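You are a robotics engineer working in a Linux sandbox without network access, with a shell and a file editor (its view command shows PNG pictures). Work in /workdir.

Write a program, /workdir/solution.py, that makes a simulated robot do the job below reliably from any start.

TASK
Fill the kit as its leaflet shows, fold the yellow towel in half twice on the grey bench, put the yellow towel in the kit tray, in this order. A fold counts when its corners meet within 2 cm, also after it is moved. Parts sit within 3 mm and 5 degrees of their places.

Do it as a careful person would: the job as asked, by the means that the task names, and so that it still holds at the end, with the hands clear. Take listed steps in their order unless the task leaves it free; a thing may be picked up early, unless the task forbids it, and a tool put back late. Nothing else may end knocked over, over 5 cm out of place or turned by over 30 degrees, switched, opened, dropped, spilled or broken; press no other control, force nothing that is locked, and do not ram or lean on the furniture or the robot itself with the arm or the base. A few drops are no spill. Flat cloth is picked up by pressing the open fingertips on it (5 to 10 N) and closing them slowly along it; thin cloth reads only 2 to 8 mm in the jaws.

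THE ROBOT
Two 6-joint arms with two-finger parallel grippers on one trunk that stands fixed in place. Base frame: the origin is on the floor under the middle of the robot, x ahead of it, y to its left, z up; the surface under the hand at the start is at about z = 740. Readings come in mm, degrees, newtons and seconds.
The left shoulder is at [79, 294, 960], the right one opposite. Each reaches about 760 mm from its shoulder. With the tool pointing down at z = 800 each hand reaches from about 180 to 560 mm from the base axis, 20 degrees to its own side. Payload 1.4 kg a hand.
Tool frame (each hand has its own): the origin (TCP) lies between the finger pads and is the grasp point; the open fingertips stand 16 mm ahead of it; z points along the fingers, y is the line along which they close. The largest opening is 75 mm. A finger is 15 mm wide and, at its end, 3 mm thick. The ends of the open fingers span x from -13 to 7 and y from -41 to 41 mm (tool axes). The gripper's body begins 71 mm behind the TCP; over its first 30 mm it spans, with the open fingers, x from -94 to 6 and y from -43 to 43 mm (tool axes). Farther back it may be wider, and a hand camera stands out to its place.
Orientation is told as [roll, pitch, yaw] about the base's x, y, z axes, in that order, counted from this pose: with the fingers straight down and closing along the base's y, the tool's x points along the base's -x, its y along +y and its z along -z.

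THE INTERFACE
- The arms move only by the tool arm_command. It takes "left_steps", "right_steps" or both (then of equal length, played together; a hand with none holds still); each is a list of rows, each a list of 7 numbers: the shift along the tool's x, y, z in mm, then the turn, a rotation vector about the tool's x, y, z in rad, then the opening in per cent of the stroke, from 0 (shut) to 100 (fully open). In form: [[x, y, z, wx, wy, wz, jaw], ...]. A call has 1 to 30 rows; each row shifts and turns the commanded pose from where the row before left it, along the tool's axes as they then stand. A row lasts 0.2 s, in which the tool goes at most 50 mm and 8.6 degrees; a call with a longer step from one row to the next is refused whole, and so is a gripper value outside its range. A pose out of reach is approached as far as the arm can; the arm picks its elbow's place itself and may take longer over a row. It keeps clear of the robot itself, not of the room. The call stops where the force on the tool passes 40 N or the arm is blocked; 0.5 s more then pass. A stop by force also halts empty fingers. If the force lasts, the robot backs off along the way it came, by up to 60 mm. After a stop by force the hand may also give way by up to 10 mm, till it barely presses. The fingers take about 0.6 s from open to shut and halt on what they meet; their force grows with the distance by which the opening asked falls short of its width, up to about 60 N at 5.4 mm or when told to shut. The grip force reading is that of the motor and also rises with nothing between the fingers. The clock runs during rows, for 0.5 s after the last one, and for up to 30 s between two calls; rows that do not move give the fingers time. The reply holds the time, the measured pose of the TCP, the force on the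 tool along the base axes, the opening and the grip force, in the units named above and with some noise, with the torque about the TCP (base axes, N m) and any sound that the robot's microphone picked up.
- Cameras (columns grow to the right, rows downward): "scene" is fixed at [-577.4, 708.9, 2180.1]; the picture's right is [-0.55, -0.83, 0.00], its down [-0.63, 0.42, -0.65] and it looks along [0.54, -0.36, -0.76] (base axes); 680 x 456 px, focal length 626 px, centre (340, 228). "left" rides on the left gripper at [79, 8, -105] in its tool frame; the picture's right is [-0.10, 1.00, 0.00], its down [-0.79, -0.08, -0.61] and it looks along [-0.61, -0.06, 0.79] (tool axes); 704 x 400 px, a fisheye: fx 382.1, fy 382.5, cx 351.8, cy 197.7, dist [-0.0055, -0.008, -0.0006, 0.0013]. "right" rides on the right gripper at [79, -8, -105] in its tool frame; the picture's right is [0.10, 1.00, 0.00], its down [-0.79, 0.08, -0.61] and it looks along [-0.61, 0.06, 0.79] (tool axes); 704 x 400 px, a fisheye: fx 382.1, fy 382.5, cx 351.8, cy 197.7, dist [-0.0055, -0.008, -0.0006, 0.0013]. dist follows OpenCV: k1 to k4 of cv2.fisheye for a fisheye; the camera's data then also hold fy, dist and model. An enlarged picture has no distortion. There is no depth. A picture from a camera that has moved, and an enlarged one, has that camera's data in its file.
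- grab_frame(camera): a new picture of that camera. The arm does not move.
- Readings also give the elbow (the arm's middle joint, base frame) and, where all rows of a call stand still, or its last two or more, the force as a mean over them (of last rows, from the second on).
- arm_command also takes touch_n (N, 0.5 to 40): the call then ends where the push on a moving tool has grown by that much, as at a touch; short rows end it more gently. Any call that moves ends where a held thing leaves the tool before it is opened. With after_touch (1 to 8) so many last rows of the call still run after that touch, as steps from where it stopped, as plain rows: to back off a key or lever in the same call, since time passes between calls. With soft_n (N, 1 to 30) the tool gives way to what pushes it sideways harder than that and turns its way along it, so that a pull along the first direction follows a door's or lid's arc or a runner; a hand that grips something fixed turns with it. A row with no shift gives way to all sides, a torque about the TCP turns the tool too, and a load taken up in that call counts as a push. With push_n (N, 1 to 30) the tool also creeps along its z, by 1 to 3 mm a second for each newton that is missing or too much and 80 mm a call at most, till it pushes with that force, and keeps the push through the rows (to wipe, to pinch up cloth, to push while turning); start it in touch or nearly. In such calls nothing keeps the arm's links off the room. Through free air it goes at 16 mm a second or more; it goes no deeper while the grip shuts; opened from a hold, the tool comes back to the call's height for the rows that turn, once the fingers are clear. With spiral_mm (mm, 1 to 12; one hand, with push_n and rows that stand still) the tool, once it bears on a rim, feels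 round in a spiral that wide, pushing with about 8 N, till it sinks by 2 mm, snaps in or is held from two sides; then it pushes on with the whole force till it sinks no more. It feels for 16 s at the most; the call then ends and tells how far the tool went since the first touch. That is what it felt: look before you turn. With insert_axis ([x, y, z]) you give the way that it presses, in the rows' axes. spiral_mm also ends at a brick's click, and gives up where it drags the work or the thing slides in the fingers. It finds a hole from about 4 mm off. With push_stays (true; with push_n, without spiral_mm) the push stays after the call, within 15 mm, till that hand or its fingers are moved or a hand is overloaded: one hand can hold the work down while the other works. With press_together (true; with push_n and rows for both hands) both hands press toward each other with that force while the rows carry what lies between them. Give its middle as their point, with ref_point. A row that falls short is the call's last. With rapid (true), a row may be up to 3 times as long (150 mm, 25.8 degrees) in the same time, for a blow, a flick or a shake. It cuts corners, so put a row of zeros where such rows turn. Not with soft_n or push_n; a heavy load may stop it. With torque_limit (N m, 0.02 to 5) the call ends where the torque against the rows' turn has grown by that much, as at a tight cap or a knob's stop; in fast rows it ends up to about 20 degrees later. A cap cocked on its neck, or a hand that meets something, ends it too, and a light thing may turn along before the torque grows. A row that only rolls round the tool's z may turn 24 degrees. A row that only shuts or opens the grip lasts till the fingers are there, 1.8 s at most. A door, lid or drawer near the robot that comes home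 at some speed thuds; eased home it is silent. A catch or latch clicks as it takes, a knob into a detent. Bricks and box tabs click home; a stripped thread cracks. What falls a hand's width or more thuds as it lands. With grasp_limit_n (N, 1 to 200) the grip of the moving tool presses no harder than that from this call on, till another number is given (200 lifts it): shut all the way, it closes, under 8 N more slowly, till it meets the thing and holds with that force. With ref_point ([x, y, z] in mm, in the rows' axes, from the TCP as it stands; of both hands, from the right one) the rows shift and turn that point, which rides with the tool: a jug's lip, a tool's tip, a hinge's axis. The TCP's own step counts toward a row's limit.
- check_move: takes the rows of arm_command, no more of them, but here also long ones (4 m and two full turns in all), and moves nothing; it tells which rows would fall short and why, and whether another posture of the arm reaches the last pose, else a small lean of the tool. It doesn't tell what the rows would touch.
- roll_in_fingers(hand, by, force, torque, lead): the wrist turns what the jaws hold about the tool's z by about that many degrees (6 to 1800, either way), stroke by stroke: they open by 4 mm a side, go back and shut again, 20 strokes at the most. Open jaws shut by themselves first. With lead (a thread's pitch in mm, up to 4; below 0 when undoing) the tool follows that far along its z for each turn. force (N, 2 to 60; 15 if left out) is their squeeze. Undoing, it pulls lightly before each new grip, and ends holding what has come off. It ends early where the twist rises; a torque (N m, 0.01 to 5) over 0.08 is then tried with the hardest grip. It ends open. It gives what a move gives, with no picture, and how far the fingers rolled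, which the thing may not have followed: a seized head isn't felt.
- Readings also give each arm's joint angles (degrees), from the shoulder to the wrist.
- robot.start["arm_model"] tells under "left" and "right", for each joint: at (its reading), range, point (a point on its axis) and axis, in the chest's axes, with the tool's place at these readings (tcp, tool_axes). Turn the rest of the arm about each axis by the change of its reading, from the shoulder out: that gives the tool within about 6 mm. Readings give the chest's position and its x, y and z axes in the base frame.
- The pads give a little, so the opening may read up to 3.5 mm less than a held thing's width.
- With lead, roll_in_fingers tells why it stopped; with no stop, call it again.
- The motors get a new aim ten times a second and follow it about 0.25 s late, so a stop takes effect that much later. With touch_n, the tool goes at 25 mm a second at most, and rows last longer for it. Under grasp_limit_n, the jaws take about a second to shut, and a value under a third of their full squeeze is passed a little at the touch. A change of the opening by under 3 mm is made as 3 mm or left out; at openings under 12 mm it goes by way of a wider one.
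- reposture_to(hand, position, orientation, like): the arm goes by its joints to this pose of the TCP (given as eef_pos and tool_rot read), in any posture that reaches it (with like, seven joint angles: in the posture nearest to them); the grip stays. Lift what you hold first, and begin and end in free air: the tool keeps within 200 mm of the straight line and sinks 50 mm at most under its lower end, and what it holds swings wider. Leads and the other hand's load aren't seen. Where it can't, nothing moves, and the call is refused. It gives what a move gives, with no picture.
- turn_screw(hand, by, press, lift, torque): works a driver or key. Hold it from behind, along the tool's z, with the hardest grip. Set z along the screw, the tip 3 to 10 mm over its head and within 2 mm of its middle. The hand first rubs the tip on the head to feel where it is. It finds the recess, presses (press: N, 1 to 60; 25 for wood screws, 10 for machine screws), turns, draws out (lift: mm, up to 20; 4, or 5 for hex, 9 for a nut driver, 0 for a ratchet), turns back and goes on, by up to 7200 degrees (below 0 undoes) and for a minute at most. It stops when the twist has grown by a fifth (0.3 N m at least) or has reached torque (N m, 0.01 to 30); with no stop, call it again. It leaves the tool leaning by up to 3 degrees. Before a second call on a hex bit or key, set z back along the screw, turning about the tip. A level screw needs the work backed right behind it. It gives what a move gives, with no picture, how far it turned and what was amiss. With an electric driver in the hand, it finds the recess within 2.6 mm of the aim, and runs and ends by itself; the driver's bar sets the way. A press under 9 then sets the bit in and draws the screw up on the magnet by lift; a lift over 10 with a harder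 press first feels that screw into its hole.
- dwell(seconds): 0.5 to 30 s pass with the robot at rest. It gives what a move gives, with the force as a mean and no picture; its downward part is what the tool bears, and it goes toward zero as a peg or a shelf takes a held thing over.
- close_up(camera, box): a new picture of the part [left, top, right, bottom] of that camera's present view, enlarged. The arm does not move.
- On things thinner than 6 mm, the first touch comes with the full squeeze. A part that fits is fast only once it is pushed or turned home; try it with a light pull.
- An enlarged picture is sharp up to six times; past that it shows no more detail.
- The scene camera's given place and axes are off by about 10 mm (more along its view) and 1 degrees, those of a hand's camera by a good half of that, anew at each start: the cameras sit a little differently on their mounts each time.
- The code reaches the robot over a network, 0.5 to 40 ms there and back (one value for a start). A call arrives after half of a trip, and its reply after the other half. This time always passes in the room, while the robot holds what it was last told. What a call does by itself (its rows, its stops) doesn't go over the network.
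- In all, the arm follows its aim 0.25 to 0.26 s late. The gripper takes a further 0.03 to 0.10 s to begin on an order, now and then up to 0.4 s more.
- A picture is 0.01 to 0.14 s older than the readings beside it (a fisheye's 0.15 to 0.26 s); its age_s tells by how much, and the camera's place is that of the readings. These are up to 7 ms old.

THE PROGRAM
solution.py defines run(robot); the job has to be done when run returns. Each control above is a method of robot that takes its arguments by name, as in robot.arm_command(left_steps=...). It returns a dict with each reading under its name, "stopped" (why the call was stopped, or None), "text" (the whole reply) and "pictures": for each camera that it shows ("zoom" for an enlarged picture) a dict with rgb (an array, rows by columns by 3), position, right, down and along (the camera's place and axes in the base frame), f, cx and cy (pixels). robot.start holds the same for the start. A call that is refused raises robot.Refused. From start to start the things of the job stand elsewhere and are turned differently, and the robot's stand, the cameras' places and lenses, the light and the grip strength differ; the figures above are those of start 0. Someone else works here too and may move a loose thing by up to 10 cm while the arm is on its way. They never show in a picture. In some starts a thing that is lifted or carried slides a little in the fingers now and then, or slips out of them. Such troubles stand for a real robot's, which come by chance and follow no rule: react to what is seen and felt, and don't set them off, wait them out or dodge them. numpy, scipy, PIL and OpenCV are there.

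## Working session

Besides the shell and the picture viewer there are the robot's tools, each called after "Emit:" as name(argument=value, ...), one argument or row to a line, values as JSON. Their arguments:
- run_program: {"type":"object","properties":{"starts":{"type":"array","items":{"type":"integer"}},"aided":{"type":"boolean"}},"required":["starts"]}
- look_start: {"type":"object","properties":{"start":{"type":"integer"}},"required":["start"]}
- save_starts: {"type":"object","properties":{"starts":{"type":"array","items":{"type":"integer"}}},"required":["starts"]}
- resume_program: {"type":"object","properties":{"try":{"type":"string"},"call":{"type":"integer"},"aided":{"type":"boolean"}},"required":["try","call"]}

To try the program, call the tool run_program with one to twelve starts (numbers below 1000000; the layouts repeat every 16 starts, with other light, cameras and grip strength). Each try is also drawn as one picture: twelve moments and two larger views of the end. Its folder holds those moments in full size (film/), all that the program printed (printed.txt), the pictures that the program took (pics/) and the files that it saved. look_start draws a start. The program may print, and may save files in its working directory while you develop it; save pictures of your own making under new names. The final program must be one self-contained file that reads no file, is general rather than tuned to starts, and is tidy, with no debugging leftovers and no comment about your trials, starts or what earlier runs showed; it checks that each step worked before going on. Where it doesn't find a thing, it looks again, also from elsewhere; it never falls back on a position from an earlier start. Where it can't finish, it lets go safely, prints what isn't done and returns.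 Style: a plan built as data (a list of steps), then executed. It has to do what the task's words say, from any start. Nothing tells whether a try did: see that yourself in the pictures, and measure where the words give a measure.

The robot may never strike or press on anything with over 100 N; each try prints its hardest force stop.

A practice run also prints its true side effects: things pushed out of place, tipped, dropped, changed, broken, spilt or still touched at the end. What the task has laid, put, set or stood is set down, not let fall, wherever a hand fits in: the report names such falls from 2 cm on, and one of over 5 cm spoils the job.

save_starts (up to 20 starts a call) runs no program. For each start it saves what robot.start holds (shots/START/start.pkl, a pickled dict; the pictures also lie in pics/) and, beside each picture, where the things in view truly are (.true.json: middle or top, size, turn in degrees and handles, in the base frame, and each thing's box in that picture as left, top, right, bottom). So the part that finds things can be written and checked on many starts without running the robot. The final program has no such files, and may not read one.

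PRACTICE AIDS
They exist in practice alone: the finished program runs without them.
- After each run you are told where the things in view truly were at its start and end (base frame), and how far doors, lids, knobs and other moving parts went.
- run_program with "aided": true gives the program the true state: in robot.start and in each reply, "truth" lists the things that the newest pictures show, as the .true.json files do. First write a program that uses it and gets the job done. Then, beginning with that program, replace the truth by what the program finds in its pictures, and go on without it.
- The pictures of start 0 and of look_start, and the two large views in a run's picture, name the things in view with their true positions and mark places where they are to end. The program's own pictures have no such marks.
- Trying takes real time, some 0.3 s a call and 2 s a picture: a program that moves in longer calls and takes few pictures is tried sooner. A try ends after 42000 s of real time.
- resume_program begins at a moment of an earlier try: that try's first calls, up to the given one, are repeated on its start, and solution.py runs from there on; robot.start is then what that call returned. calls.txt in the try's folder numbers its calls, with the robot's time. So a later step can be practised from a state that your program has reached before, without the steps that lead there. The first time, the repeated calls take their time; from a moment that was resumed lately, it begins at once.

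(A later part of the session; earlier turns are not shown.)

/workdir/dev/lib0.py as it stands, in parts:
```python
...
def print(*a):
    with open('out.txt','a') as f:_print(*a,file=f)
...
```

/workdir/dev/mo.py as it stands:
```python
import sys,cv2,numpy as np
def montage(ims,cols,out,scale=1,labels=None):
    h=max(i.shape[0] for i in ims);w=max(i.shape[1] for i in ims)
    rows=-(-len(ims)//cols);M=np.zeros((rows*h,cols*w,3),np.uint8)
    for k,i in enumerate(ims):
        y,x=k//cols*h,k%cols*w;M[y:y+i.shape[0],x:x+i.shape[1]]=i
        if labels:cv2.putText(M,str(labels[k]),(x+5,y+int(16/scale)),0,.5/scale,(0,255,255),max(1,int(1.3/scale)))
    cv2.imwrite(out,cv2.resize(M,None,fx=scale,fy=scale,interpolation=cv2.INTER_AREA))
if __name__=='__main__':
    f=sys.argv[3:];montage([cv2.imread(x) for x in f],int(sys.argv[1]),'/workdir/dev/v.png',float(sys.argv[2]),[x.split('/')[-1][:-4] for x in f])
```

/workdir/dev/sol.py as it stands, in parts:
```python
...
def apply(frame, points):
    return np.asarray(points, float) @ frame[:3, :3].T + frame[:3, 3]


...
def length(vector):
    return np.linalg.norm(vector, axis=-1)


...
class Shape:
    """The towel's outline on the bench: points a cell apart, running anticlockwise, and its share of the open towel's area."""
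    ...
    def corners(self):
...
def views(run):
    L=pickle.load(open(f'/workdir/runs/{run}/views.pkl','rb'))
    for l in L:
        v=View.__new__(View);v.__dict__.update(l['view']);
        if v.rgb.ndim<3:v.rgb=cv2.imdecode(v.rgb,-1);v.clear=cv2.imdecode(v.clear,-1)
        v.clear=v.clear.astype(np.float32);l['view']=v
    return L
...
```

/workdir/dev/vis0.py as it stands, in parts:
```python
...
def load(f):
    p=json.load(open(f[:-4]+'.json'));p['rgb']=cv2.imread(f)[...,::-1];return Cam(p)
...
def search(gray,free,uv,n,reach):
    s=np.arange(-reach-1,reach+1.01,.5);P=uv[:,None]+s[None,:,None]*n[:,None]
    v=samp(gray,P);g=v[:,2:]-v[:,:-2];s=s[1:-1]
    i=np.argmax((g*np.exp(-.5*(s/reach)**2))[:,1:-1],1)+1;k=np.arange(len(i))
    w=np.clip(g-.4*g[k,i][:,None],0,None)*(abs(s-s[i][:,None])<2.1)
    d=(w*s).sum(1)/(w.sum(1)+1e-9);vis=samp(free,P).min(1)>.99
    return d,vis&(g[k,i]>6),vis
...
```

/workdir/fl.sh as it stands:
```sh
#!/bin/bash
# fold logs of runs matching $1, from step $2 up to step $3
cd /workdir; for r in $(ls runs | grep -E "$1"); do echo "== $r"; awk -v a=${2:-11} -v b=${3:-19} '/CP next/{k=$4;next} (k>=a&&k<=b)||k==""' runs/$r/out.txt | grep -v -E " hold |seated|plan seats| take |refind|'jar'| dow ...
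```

```bash
cd /workdir && ./fl.sh '^136_start(15)$' 10 10 'pinch|release|free' 170 | sed -n 8,40p; cat dev/vs.py; cd dev && MIN=0.7 python3 vs.py '^136_start(15|6)$' 6 0.7
```

```text
226: shape 0.58 [17 390] -136 [280 289] 97 [[5,299,14],[11,197,21],[-182,380,1],[43,594,1]]
226: pair [-127 389 14 239] 206 43 ['l',-262,-6,'r',8,39]
235: taut 240.25 228.87
236: hung 2.0/11.0N z306 2.7/12.7N z304 [[204,3,64],[198,29,290],[183,268,278],[218,313,55]]
237: laid 2.0/11.3N z55 2.7/13.4N z56 [[150,-5,1],[-110,30,58],[-131,276,56],[135,327,1]]
240: open 74.9/0.0N z3 75.1/0.1N z3 [[157,25,1],[-134,14,19],[-151,317,1],[115,354,1]]
242: drawn 75.1/0.0N z45 75.1/0.1N z43 [[102,36,1],[-189,31,19],[-213,329,4],[56,364,1]]
250: shape 0.86 [-52 183] 6 [272 332] 20 [6,4,9,14] [[102,36,1],[-189,31,19],[-213,329,4],[56,364,1]]
250: pair [60 67 30 319] 254 187 ['r',62,21,'l',-48,0]
258: wad 2.3
260: taut 272.78 250.73
261: hung 2.3/32.1N z307 2.3/12.5N z309 [[-241,17,287],[-270,22,63],[-274,324,52],[-240,294,281]]
262: laid 2.3/31.6N z59 2.3/12.9N z61 [[65,16,39],[-143,5,20],[-178,315,1],[68,292,34]]
265: open 74.3/0.0N z4 74.7/0.0N z7 [[95,-15,2],[-98,-25,19],[-164,284,1],[89,326,1]]
267: drawn 74.5/0.0N z44 74.9/0.1N z52 [[149,-13,2],[-38,-55,19],[-157,237,1],[147,323,2]]
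276: shape 0.82 [32 124] -162 [283 332] 54 [[149,-13,2],[-38,-55,19],[-157,237,1],[147,323,2]]
276: pair [-105 215 -24 -28] 256 18 ['l',73,0,'r',-37,0]
285: taut 267.48 244.80
286: hung 2.2/11.5N z302 2.5/11.9N z304 [[206,-26,86],[195,25,284],[213,267,259],[212,302,56]]
287: laid 2.3/11.4N z55 2.5/12.2N z57 [[137,-10,2],[-116,27,58],[-122,277,22],[136,322,1]]
290: open 74.9/0.1N z5 74.5/0.0N z3 [[141,33,1],[-120,2,20],[-154,316,10],[87,360,1]]
292: drawn 75.1/0.1N z43 74.5/0.0N z46 [[115,50,2],[-181,-3,20],[-204,313,1],[33,373,1]]
302: shape 0.85 [-67 176] 14 [292 331] 46 [[115,50,2],[-181,-3,20],[-204,313,1],[33,373,1]]
302: pair [69 77 6 326] 257 194 ['r',69,24,'l',-41,0]
311: taut 273.82 253.09
312: hung 2.5/12.3N z308 2.3/12.5N z308 [[-241,18,283],[-281,24,60],[-265,316,50],[-236,292,282]]
313: laid 2.5/12.1N z56 2.3/12.1N z58 [[60,14,33],[-155,5,20],[-170,318,1],[70,290,30]]
316: open 74.5/0.1N z5 74.5/0.1N z8 [[89,-19,5],[-102,-38,20],[-156,278,1],[95,318,1]]
318: drawn 74.7/0.1N z49 74.9/0.1N z56 [[146,-26,6],[-44,-67,20],[-140,238,1],[157,304,1]]
326: shape 0.81 [34 115] -165 [274 329] 46 [[146,-26,6],[-44,-67,20],[-140,238,1],[157,304,1]]
326: pair [-90 214 -24 -35] 258 15 ['l',70,0,'r',-40,0]
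336: taut 272.79 247.53
337: hung 2.5/11.6N z300 2.3/12.1N z301 [[184,-36,92],[198,23,277],[207,283,277],[217,286,50]]
from sol import *
from mo import montage
import sys,os,re
R=sorted(os.listdir('../runs'));a=sys.argv[1];ims=[];lab=[]
for r in (R[-int(a):] if a.isdigit() else [x for x in R if re.search(a,x)]):
  G=[]
  for v in views(r):
    if v['tag']!='towel':continue
    G.append(v)
    if 'shape' not in v:continue
    P=v['shape'];c=(P.max(0)+P.min(0))/2;h=max(np.ptp(P,axis=0).max()/2+25,110);k=2*h/400
    cells=raised(c+h-k*np.stack(np.mgrid[:400,:400],-1));im=np.zeros((400,400,3),np.uint8)
    for g in G[::-1]:
      col,seen=g['view'].colours(cells);im[seen]=col[seen][:,::-1]
    px=lambda p:tuple(((c+h-p[:2])/k)[::-1].round().astype(int).tolist())
    for p in P[::2]:cv2.circle(im,px(p),0,(255,0,0),-1)
    if 'yellow towel' in v['truth']:
      T=v['T0']
      for i,p in enumerate(apply(T,v['truth']['yellow towel']['own_corners'])):cv2.circle(im,px(p),4,(255,0,255),1);cv2.putText(im,str(i),px(p),0,.5,(0,0,0),1)
    for l in open(f'../runs/{r}/out.txt'):
      if l.startswith(f"{v['n']}: pair"):
        q=np.array(l.split('[')[1].split(']')[0].split(),float).reshape(2,2);cv2.line(im,px(q[0]),px(q[1]),(0,160,0),3)
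    if os.environ.get('MIN') and cv2.contourArea(np.float32(P))/325**2<float(os.environ['MIN']):G=[];continue
    if os.environ.get('MAX') and cv2.contourArea(np.float32(P))/325**2>float(os.environ['MAX']):G=[];continue
    ims.append(im);lab.append(f"s{r[9:]} {v['n']} x{len(G)} {c.round()}");G=[]
s=eval('slice(%s)'%sys.argv[4]) if len(sys.argv)>4 else slice(None)
montage(ims[s],min(len(ims[s]),int(sys.argv[2])),'v.png',float(sys.argv[3]),lab[s])
```

View /workdir/dev/v.png

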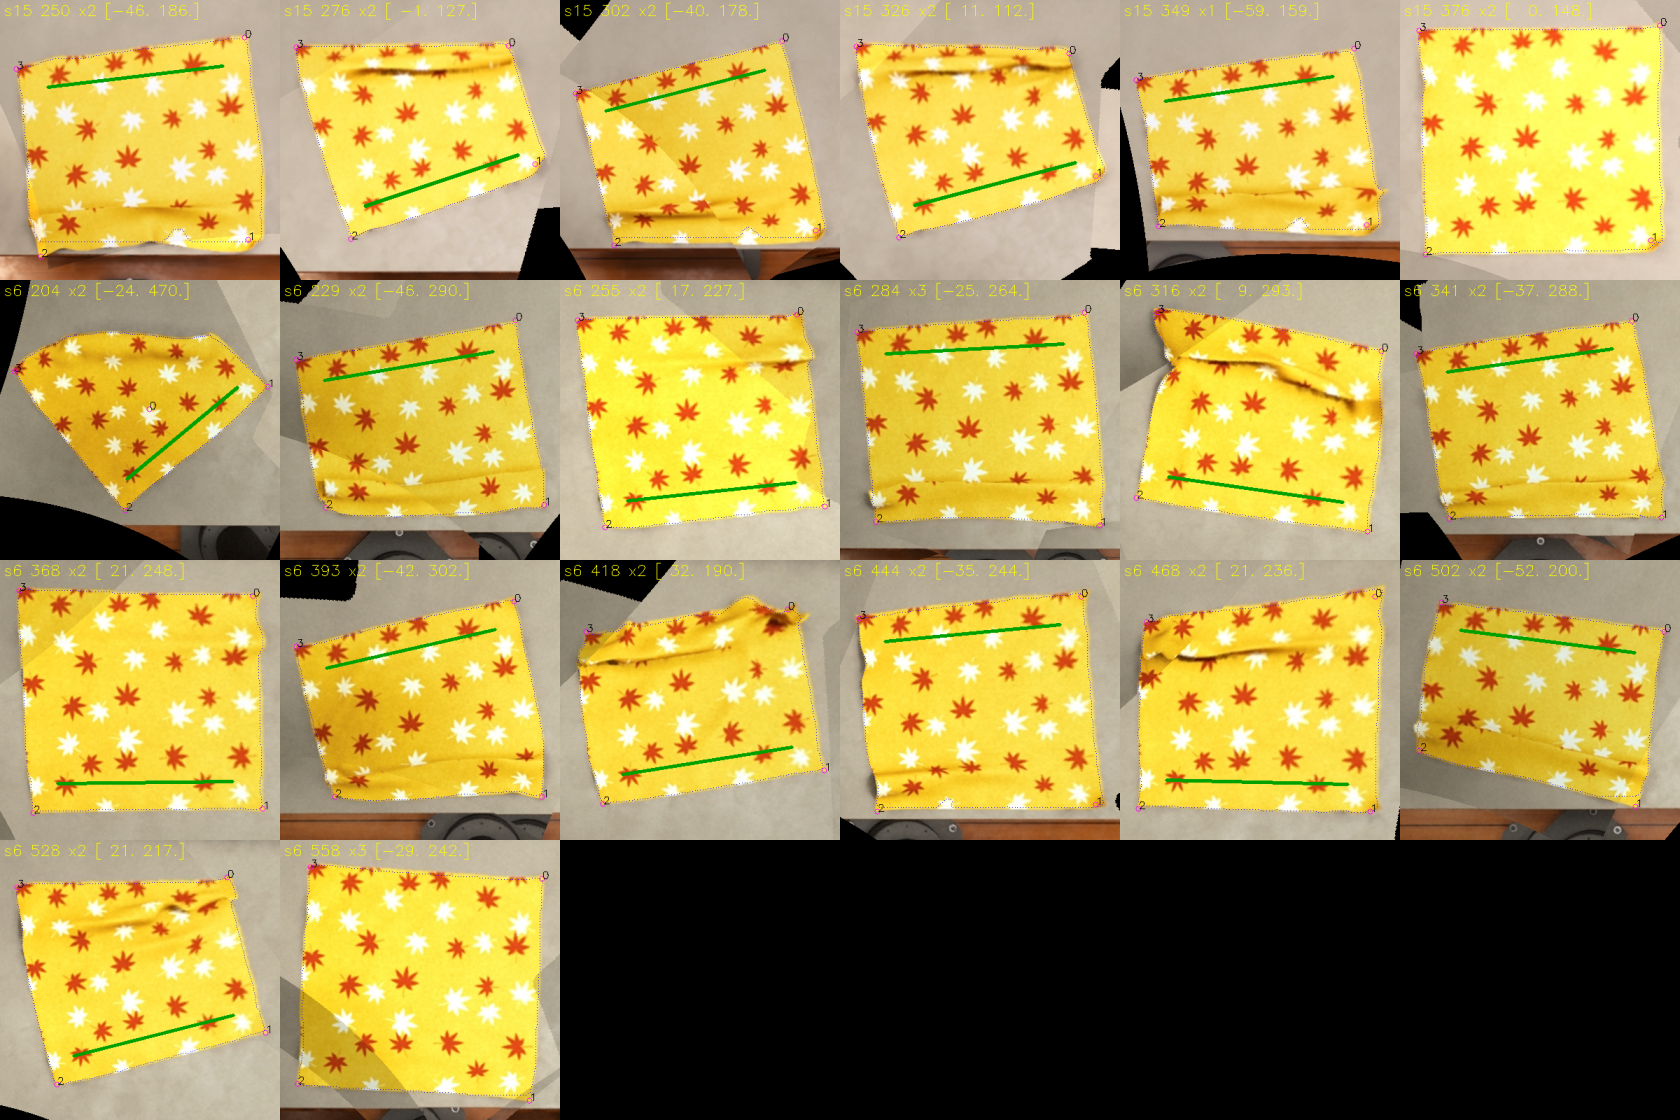

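```bash
cd /workdir && ./fl.sh '^136_start(0|1|10|11|7|3)$' 13 14 'pinch|release|free|F2' 170; cat dev/vt.py; cd dev && python3 vt.py '^136_start(0|10|11|7)$' snap 4 0.7
```

```text
== 136_start0
531: tent [-98 0 65] [[39,-123,1],[44,121,1],[44,124,2],[40,-113,2]]
535: ridge 4.7 [[-98,0,64],[27,-2,13]] [[40,-114,1],[44,116,1],[43,119,2],[45,-96,1]]
538: hung 5.4/12.6N z149 4.6/12.0N z142 [168,71,21] [[1,8,4],[-12,-2,22],[35,16,24]] SPREAD 50
540: laid 5.8/13.2N z9 4.7/12.7N z17 [108,-13,1] [[9,-15,0],[-28,-13,0],[-1,3,1]] SPREAD 37
549: shape 0.25 [4 -78] 49 [161 162] 8 [2,8,3,4] [108,-55,1] [[7,-13,0],[-28,-22,0],[-2,4,1]] SPREAD 37
== 136_start1
449: tent [-88 -0 67] [[44,-119,12],[43,-122,1],[42,126,1],[44,116,2]]
453: ridge 5.8 [[-88,-0,67],[22,-1,17]] [[45,-106,12],[44,-109,1],[40,122,1],[42,111,2]]
456: hung 6.0/9.1N z162 5.5/9.3N z162 [217,105,47] [[-7,-37,1],[16,10,1],[10,12,16]] SPREAD 54
458: laid 6.0/8.8N z12 5.8/10.7N z18 [145,-33,1] [[10,10,0],[-6,3,2],[0,3,4]] SPREAD 18
467: shape 0.25 [43 -29] 49 [167 158] 8 [1,6,2,11] [145,-31,1] [[11,12,0],[-5,2,2],[2,4,4]] SPREAD 19
494: shape 0.25 [30 -30] 56 [164 159] 7 [-1,4,3,8] [132,-21,1] [[10,17,0],[-5,3,2],[3,9,4]] SPREAD 21
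517: real time 1837
== 136_start10
319: tent [-93 -1 66] [[46,-123,6],[43,-129,7],[38,128,1],[36,129,2]]
323: ridge 14.5 [[-93,-1,66],[26,-2,14]] [[46,-111,5],[44,-116,6],[36,124,1],[35,123,3]]
326: hung 3.2/10.9N z158 14.5/6.5N z149 [176,240,10] [[-4,-15,1],[-5,-25,25],[3,-26,27]] SPREAD 38
328: laid 3.2/10.8N z12 14.5/6.4N z8 [119,109,1] [[4,46,0],[2,53,0],[-3,8,1]] SPREAD 53
337: shape 0.27 [9 116] 45 [174 170] 15 [4,17,2,13] [110,79,1] [[8,44,0],[8,52,0],[-1,8,1]] SPREAD 53
341: FAIL check the second fold the towel's corners do not meet
== 136_start11
361: wad 3.6
362: tent [-93 -1 64] [[43,-118,8],[45,-114,1],[32,133,1],[42,124,2]]
366: ridge 4.8 [[-94,-0,64],[23,2,15]] [[43,-108,8],[45,-105,1],[35,122,1],[45,110,3]]
369: hung 3.3/30.7N z160 4.8/11.4N z157 [120,118,42] [[4,10,0],[12,6,0],[25,15,22]] SPREAD 37
371: laid 3.3/30.9N z13 4.8/12.7N z11 [59,19,1] [[-6,24,0],[7,12,0],[1,-7,2]] SPREAD 32
380: shape 0.26 [-42 25] 44 [174 160] 15 [1,13,15,10] [60,20,1] [[-7,24,0],[7,13,0],[2,-7,3]] SPREAD 32
383: FAIL check the second fold the towel's corners do not meet
701: tent [-93 0 64] [[44,-115,16],[44,-127,1],[40,128,1],[38,130,1]]
705: ridge 4.8 [[-94,-0,64],[24,-1,11]] [[46,-102,13],[48,-107,1],[40,115,1],[39,117,2]]
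708: hung 3.6/10.1N z158 4.8/10.9N z150 [119,121,33] [[11,6,4],[-8,-17,8],[7,8,16]] SPREAD 30
710: laid 3.6/10.7N z12 4.8/11.2N z12 [50,20,1] [[13,5,0],[10,12,3],[8,1,3]] SPREAD 16
719: shape 0.25 [-45 20] 46 [172 156] 9 [-2,7,9,13] [54,20,1] [[13,6,0],[9,12,1],[9,1,3]] SPREAD 15
== 136_start3
710: tent [-97 0 64] [[10,137,8],[16,-130,20],[4,-141,1],[15,134,2]]
714: ridge 0.0 [[-97,0,64],[26,4,22]] [[10,137,8],[16,-129,20],[2,-140,1],[15,134,2]]
715: FAIL fold the towel again the fingers did not catch the cloth
== 136_start7
299: tent [-96 0 65] [[44,-125,6],[44,-125,1],[38,128,8],[40,127,10]]
303: ridge 5.7 [[-96,0,65],[24,-1,14]] [[46,-114,5],[47,-112,1],[39,117,8],[42,116,10]]
306: hung 4.0/9.7N z161 5.5/10.7N z152 [126,76,30] [[6,4,5],[16,10,7],[19,22,15]] SPREAD 33
308: laid 4.2/9.3N z12 5.7/11.3N z15 [66,-27,1] [[0,5,4],[3,1,10],[1,-1,11]] SPREAD 11
317: shape 0.25 [-40 -29] 46 [168 159] 6 [1,5,4,8] [67,-26,1] [[0,6,4],[4,1,10],[1,0,11]] SPREAD 11
import sys,os
exec(open('/workdir/dev/sol.py').read())
from mo import montage
runs=sorted(os.listdir('/workdir/runs'))
R=runs[-int(sys.argv[1]):] if sys.argv[1].isdigit() and len(sys.argv[1])<3 else [r for r in runs if re.search(sys.argv[1],r)]
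ims=[];lab=[]
for r in R:
    for l in views(r):
        if l['tag'] in sys.argv[2].split(','):
            im=l['view'].rgb[...,::-1];k=min(704/im.shape[1],400/im.shape[0]);im=cv2.resize(im,None,fx=k,fy=k,interpolation=cv2.INTER_AREA)[:400,:704];o=np.zeros((400,704,3),np.uint8);o[:im.shape[0],:im.shape[1]]=im;ims.append(o);lab.append(f"{r[:3]}s{r[9:]} {l['n']}")
s=eval('slice(%s)'%sys.argv[5]) if len(sys.argv)>5 else slice(None)
montage(ims[s],min(len(ims[s]),int(sys.argv[3])),'v.png',float(sys.argv[4]),lab[s])
```

View /workdir/dev/v.png

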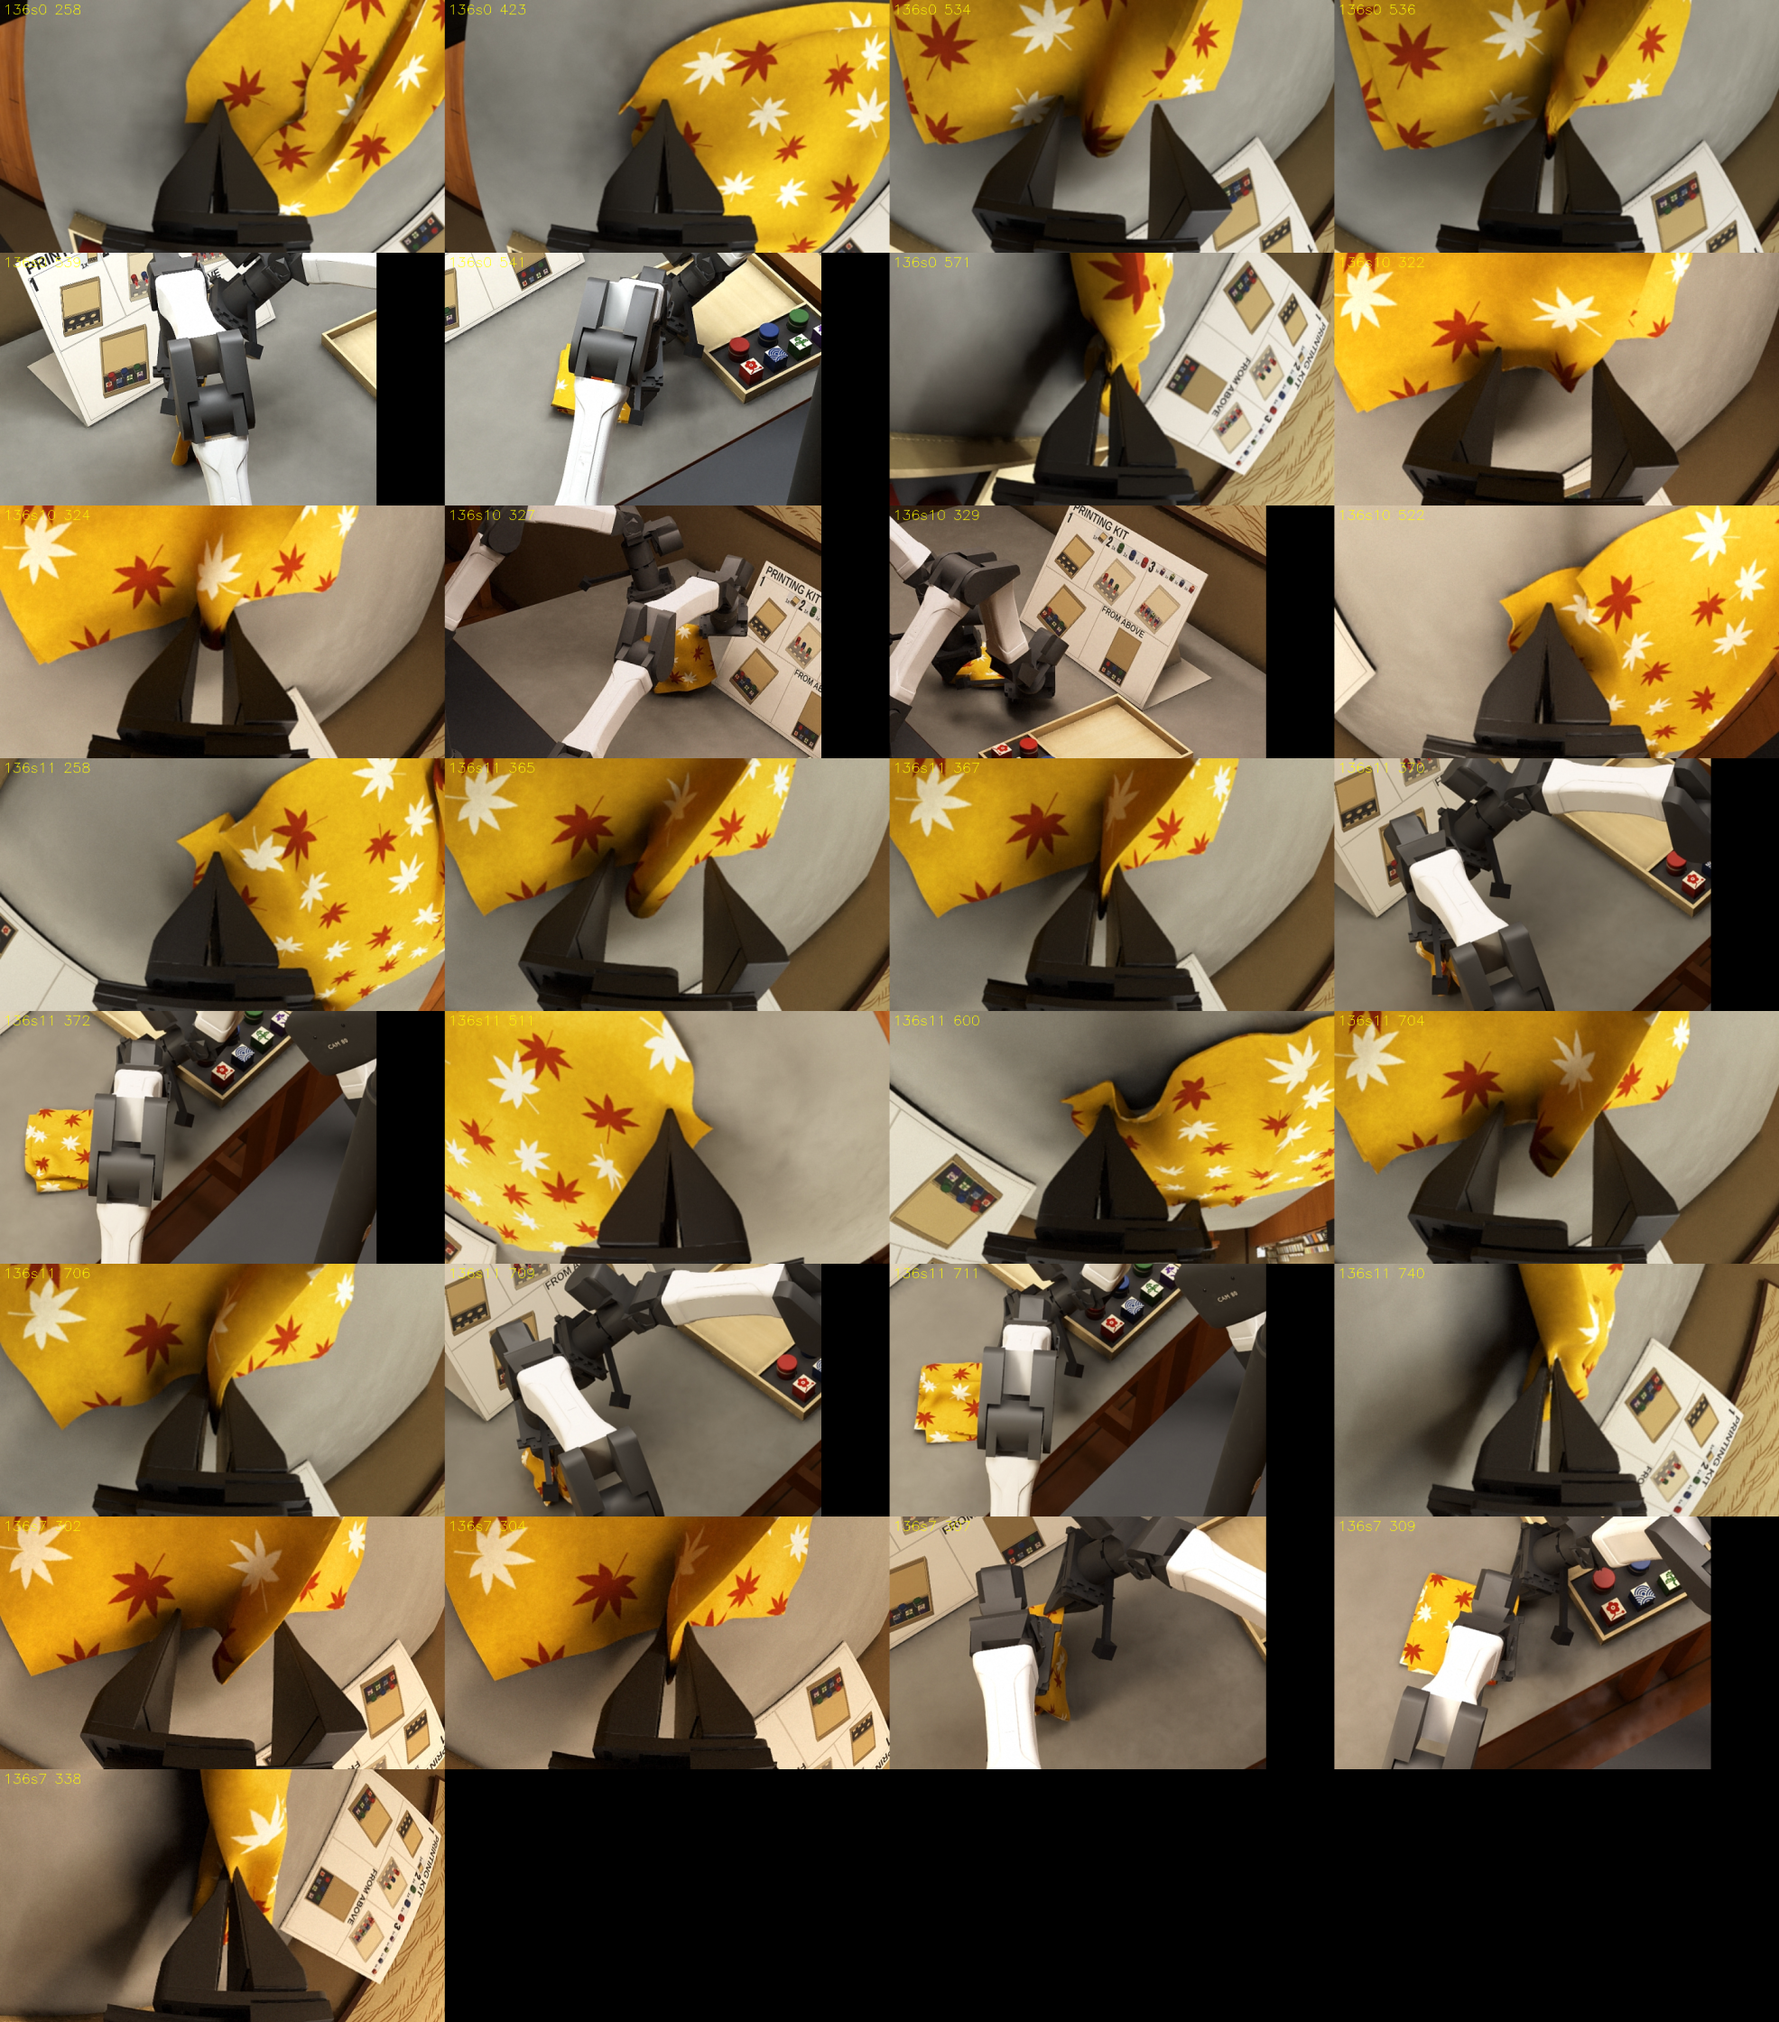

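```bash
cd /workdir/dev && cat > st1.py <<'EOF'
from sol import *
import sys,os,re
def shape_of(P):
    s=Shape.__new__(Shape);s.points=P;s.trailing=0;s.share=cv2.contourArea(np.float32(P))/325**2;return s
rows=[]
for r in sorted(os.listdir('../runs')):
  if not re.search(sys.argv[1],r) or not os.path.exists(f'../runs/{r}/views.pkl'):continue
  for v in pickle.load(open(f'../runs/{r}/views.pkl','rb')):
    if 'shape' not in v or 'yellow towel' not in v['truth']:continue
    s=shape_of(v['shape'])
    if s.share<0.8:continue
    T=apply(v['T0'],v['truth']['yellow towel']['own_corners']);C=s.corners()
    for i,t in enumerate(T):
      c=min(C,key=lambda c:length(c.apex-t[:2]))
      rows.append((length(c.apex-t[:2]),t[2],c.bluntness,c.angle,i,r,v['n']))
A=np.array([r[:5] for r in rows]);ok=abs(A[:,3]-90)<14
print(len(A),ok.sum());A=A[ok]
e=np.hypot(A[:,0],A[:,1]-1)
print('rows: 3D error bins; cols bluntness bins');B=[-9,3,5,7,9,11,14,18,99];E=[0,6,10,14,18,24,32,99]
print(B);print(np.c_[E[1:],np.histogram2d(e,A[:,2],[E,B])[0].astype(int)])
Z=[-9,3,6,10,15,99];print('by z',Z);print(np.c_[E[1:],np.histogram2d(e,A[:,1],[E,Z])[0].astype(int)])
print('by corner',[(int((e[A[:,4]==i]>14).sum()),int((A[:,4]==i).sum())) for i in range(4)])
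EOF
python3 st1.py '^1(2[5-9]|3[0-4])'; python3 st1.py '^136'
```

```text
668 556
rows: 3D error bins; cols bluntness bins
[-9, 3, 5, 7, 9, 11, 14, 18, 99]
[[  6  99 101  47   8   0   0   0   0]
 [ 10  52  21  11   9   4   2   0   0]
 [ 14  22  12   8   6   1   1   0   0]
 [ 18  23   8   6   3   3   0   0   0]
 [ 24  20  15   4   8  11   8   0   0]
 [ 32   9   2   4   3   1   0   0   0]
 [ 99   5   8   6   2   3   0   0   0]]
by z [-9, 3, 6, 10, 15, 99]
[[  6 192  55   8   0   0]
 [ 10  40  11  45   3   0]
 [ 14  14   2   4  30   0]
 [ 18  20   3   2  11   7]
 [ 24  45   0   4   5  12]
 [ 32   6   5   6   0   2]
 [ 99  10   1   3   1   4]]
by corner [(30, 154), (39, 132), (31, 151), (52, 119)]
376 318
rows: 3D error bins; cols bluntness bins
[-9, 3, 5, 7, 9, 11, 14, 18, 99]
[[ 6 80 44 24  9  0  0  0  0]
 [10 41 11 10  3  0  1  0  0]
 [14 20 14  8  5  1  0  0  0]
 [18  8  2  4  4  0  0  0  0]
 [24  3  3  5  3  1  0  0  0]
 [32  2  2  1  3  1  1  0  0]
 [99  0  1  0  2  1  0  0  0]]
by z [-9, 3, 6, 10, 15, 99]
[[  6 118  38   1   0   0]
 [ 10  19   2  42   3   0]
 [ 14   9   0   6  33   0]
 [ 18   5   1   0   7   5]
 [ 24   8   1   0   0   6]
 [ 32   3   0   0   0   7]
 [ 99   2   2   0   0   0]]
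by corner [(12, 80), (14, 86), (4, 72), (17, 80)]
```

```bash
cd /workdir && ./fl.sh '^136_start(0|1|11|7|6|15)$' 15 17 'free|F2' 150; cd dev && python3 - <<'EOF'
from sol import *
for r in ('136_start1','136_start11','136_start6'):print(r,[(v['n'],v['tag']) for v in views(r) if v['tag'] in('snap','close','slant')][-9:])
EOF
```

```text
== 136_start0
554: crease 62.28 ['left',-42,23,'right',-48,6]
561: pinch 'l',64,2.0,2.0,15.0
562: wad 5.0
567: taken 4.7/37.8N z47 4.6/12.5N z34 [100,-50,1] [[-29,-21,0],[-1,4,1],[3,-9,1]] SPREAD 38
570: alone 29.8/0.1N z200 4.6/12.1N z34 [100,-50,1] [[-29,-21,0],[1,4,1],[5,-10,1]] SPREAD 39
572: turned 29.8/0.1N z200 4.6/11.9N z33 [112,11,1] [[-9,-35,0],[-1,4,1],[10,-4,1]] SPREAD 40
575: out 29.8/0.2N z200 20.2/0.2N z84 [113,-239,6] [[-1,2,1],[6,0,2],[21,-57,5]] SPREAD 63
578: shape 0.26 [36 -316] 88 [160 172] 12 [15,11,2,10] [113,-239,6] [[-1,2,1],[6,0,2],[21,-57,5]] SPREAD 63
586: shape 0.25 [38 -318] 90 [161 171] 16 [21,10,3,6] [[112,-239,6],[110,-236,7],[117,-239,7],[134,-296,11]]
== 136_start1
471: crease 47.60 ['left',-42,23,'right',-41,0]
478: pinch 'l',64,3.0,4.4,13.1
479: wad 10.6
484: taken 10.6/28.9N z51 0.0/16.7N z36 [131,-21,1] [[11,15,0],[-5,2,2],[3,8,4]] SPREAD 21
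487: alone 30.6/0.1N z206 0.0/16.8N z36 [132,-21,1] [[10,16,0],[-5,3,2],[3,9,4]] SPREAD 20
488: FAIL put the towel in the tray the fingers did not catch the folded towel
498: crease 47.91 ['left',-35,23,'right',-34,0]
505: pinch 'l',64,2.9,3.4,11.5
506: wad 9.9
511: taken 9.0/32.8N z51 0.0/17.6N z33 [113,-20,1] [[10,16,0],[-5,3,2],[4,9,3]] SPREAD 20
514: alone 29.9/0.0N z203 0.0/18.2N z33 [114,-19,1] [[10,17,0],[-5,3,2],[4,10,3]] SPREAD 21
515: FAIL put the towel in the tray the fingers did not catch the folded towel
== 136_start11
723: crease 48.04 ['left',-45,23,'right',-44,0]
730: pinch 'l',64,2.8,3.7,7.5
731: wad 4.2
736: taken 4.2/34.4N z46 3.3/11.1N z31 [45,12,1] [[13,4,0],[9,13,1],[4,0,3]] SPREAD 16
739: alone 30.0/0.0N z205 3.3/11.1N z31 [45,12,1] [[13,4,0],[9,13,1],[4,0,3]] SPREAD 16
741: turned 30.0/0.0N z205 3.3/10.4N z32 [82,6,1] [[2,14,0],[-8,14,1],[2,4,3]] SPREAD 16
744: out 30.0/0.1N z205 20.4/0.0N z81 [107,-267,6] [[-7,16,0],[7,59,7],[3,57,8]] SPREAD 60
747: shape 0.28 [37 -298] 95 [190 157] 10 [8,14,11,4] [107,-267,6] [[-7,16,0],[7,59,7],[3,57,8]] SPREAD 60
755: shape 0.27 [34 -303] 92 [189 156] 11 [13,7,7,7] [107,-267,6] [[-7,16,0],[7,59,7],[3,57,8]] SPREAD 60
758: FAIL check the towel in the tray the towel has come unfolded
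== 136_start15
427: crease 48.78 ['left',-47,23,'right',-46,0]
434: pinch 'l',64,2.8,4.5,13.1
435: wad 7.9
440: taken 7.7/30.0N z47 11.2/7.9N z38 [57,69,1] [[3,16,0],[-25,6,4],[0,15,7]] SPREAD 30
443: alone 29.7/0.1N z207 7.4/11.8N z38 [57,69,1] [[3,17,0],[-25,6,4],[2,19,6]] SPREAD 30
445: turned 29.7/0.0N z207 7.2/11.2N z40 [123,22,1] [[-8,12,0],[-21,-14,6],[-8,9,6]] SPREAD 30
448: out 29.7/0.1N z207 20.5/0.0N z89 [131,-240,6] [[1,-3,1],[-18,-24,5],[2,-3,8]] SPREAD 30
451: shape 0.25 [50 -317] 87 [164 161] 6 [9,9,7,6] [131,-240,6] [[1,-3,1],[-18,-24,5],[2,-3,8]] SPREAD 30
459: shape 0.25 [51 -317] 87 [164 162] 8 [6,11,6,7] [127,-238,6] [[3,-4,1],[-17,-25,4],[1,-4,7]] SPREAD 30
== 136_start6
608: crease 49.59 ['left',-49,23,'right',-48,0]
615: pinch 'l',64,3.2,4.8,12.1
616: wad 5.1
621: taken 4.2/32.5N z47 4.4/12.2N z33 [100,168,1] [[-5,10,2],[0,7,3],[-4,5,5]] SPREAD 11
624: alone 30.1/0.1N z211 4.4/11.7N z33 [100,168,1] [[-5,10,2],[2,7,3],[-3,5,5]] SPREAD 11
626: turned 30.1/0.1N z211 4.4/11.7N z36 [111,137,1] [[-11,2,1],[-5,5,3],[-6,0,5]] SPREAD 11
629: out 30.1/0.0N z211 19.8/0.1N z88 [130,-128,6] [[-10,4,1],[-2,8,3],[-8,6,5]] SPREAD 11
632: shape 0.24 [52 -203] 92 [160 158] 7 [6,6,10,5] [130,-128,6] [[-10,4,1],[-2,8,3],[-8,6,5]] SPREAD 11
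640: shape 0.24 [51 -203] 92 [160 157] 5 [5,5,7,3] [129,-128,6] [[-9,4,1],[-2,8,3],[-8,7,5]] SPREAD 12
== 136_start7
321: crease 48.62 ['left',-45,23,'right',-44,0]
328: pinch 'l',64,2.3,3.7,12.6
329: wad 8.4
334: taken 4.2/30.9N z46 2.3/11.6N z34 [56,-24,1] [[-1,6,6],[-2,5,10],[-4,3,10]] SPREAD 11
337: alone 30.2/0.1N z204 2.3/11.8N z34 [56,-24,1] [[-1,6,6],[-2,5,10],[-4,3,10]] SPREAD 11
339: turned 30.2/0.0N z204 2.3/11.2N z32 [76,26,1] [[-6,2,6],[-5,0,10],[-5,-2,10]] SPREAD 11
342: out 30.2/0.0N z204 20.4/0.1N z85 [124,-247,6] [[-5,4,6],[-4,3,10],[-5,2,11]] SPREAD 12
345: shape 0.24 [50 -319] 97 [159 166] 14 [20,14,8,4] [124,-247,6] [[-5,4,6],[-4,3,10],[-5,2,11]] SPREAD 12
354: shape 0.24 [43 -323] 93 [160 158] 9 [12,7,7,5] [121,-246,6] [[-5,4,6],[-4,3,8],[-5,2,9]] SPREAD 10
136_start1 [(454, 'snap'), (457, 'snap'), (459, 'snap'), (468, 'close'), (470, 'slant'), (488, 'snap'), (495, 'close'), (497, 'slant'), (515, 'snap')]
136_start11 [(704, 'snap'), (706, 'snap'), (709, 'snap'), (711, 'snap'), (720, 'close'), (722, 'slant'), (740, 'snap'), (756, 'close'), (758, 'slant')]
136_start6 [(594, 'snap'), (596, 'snap'), (605, 'close'), (607, 'slant'), (625, 'snap'), (641, 'close'), (643, 'slant'), (646, 'slant'), (656, 'slant')]
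```

```bash
cd /workdir/dev && python3 vt.py '^136_start(0|1|15|7)$' close,slant 4 0.68
```

```text
(no output)
```

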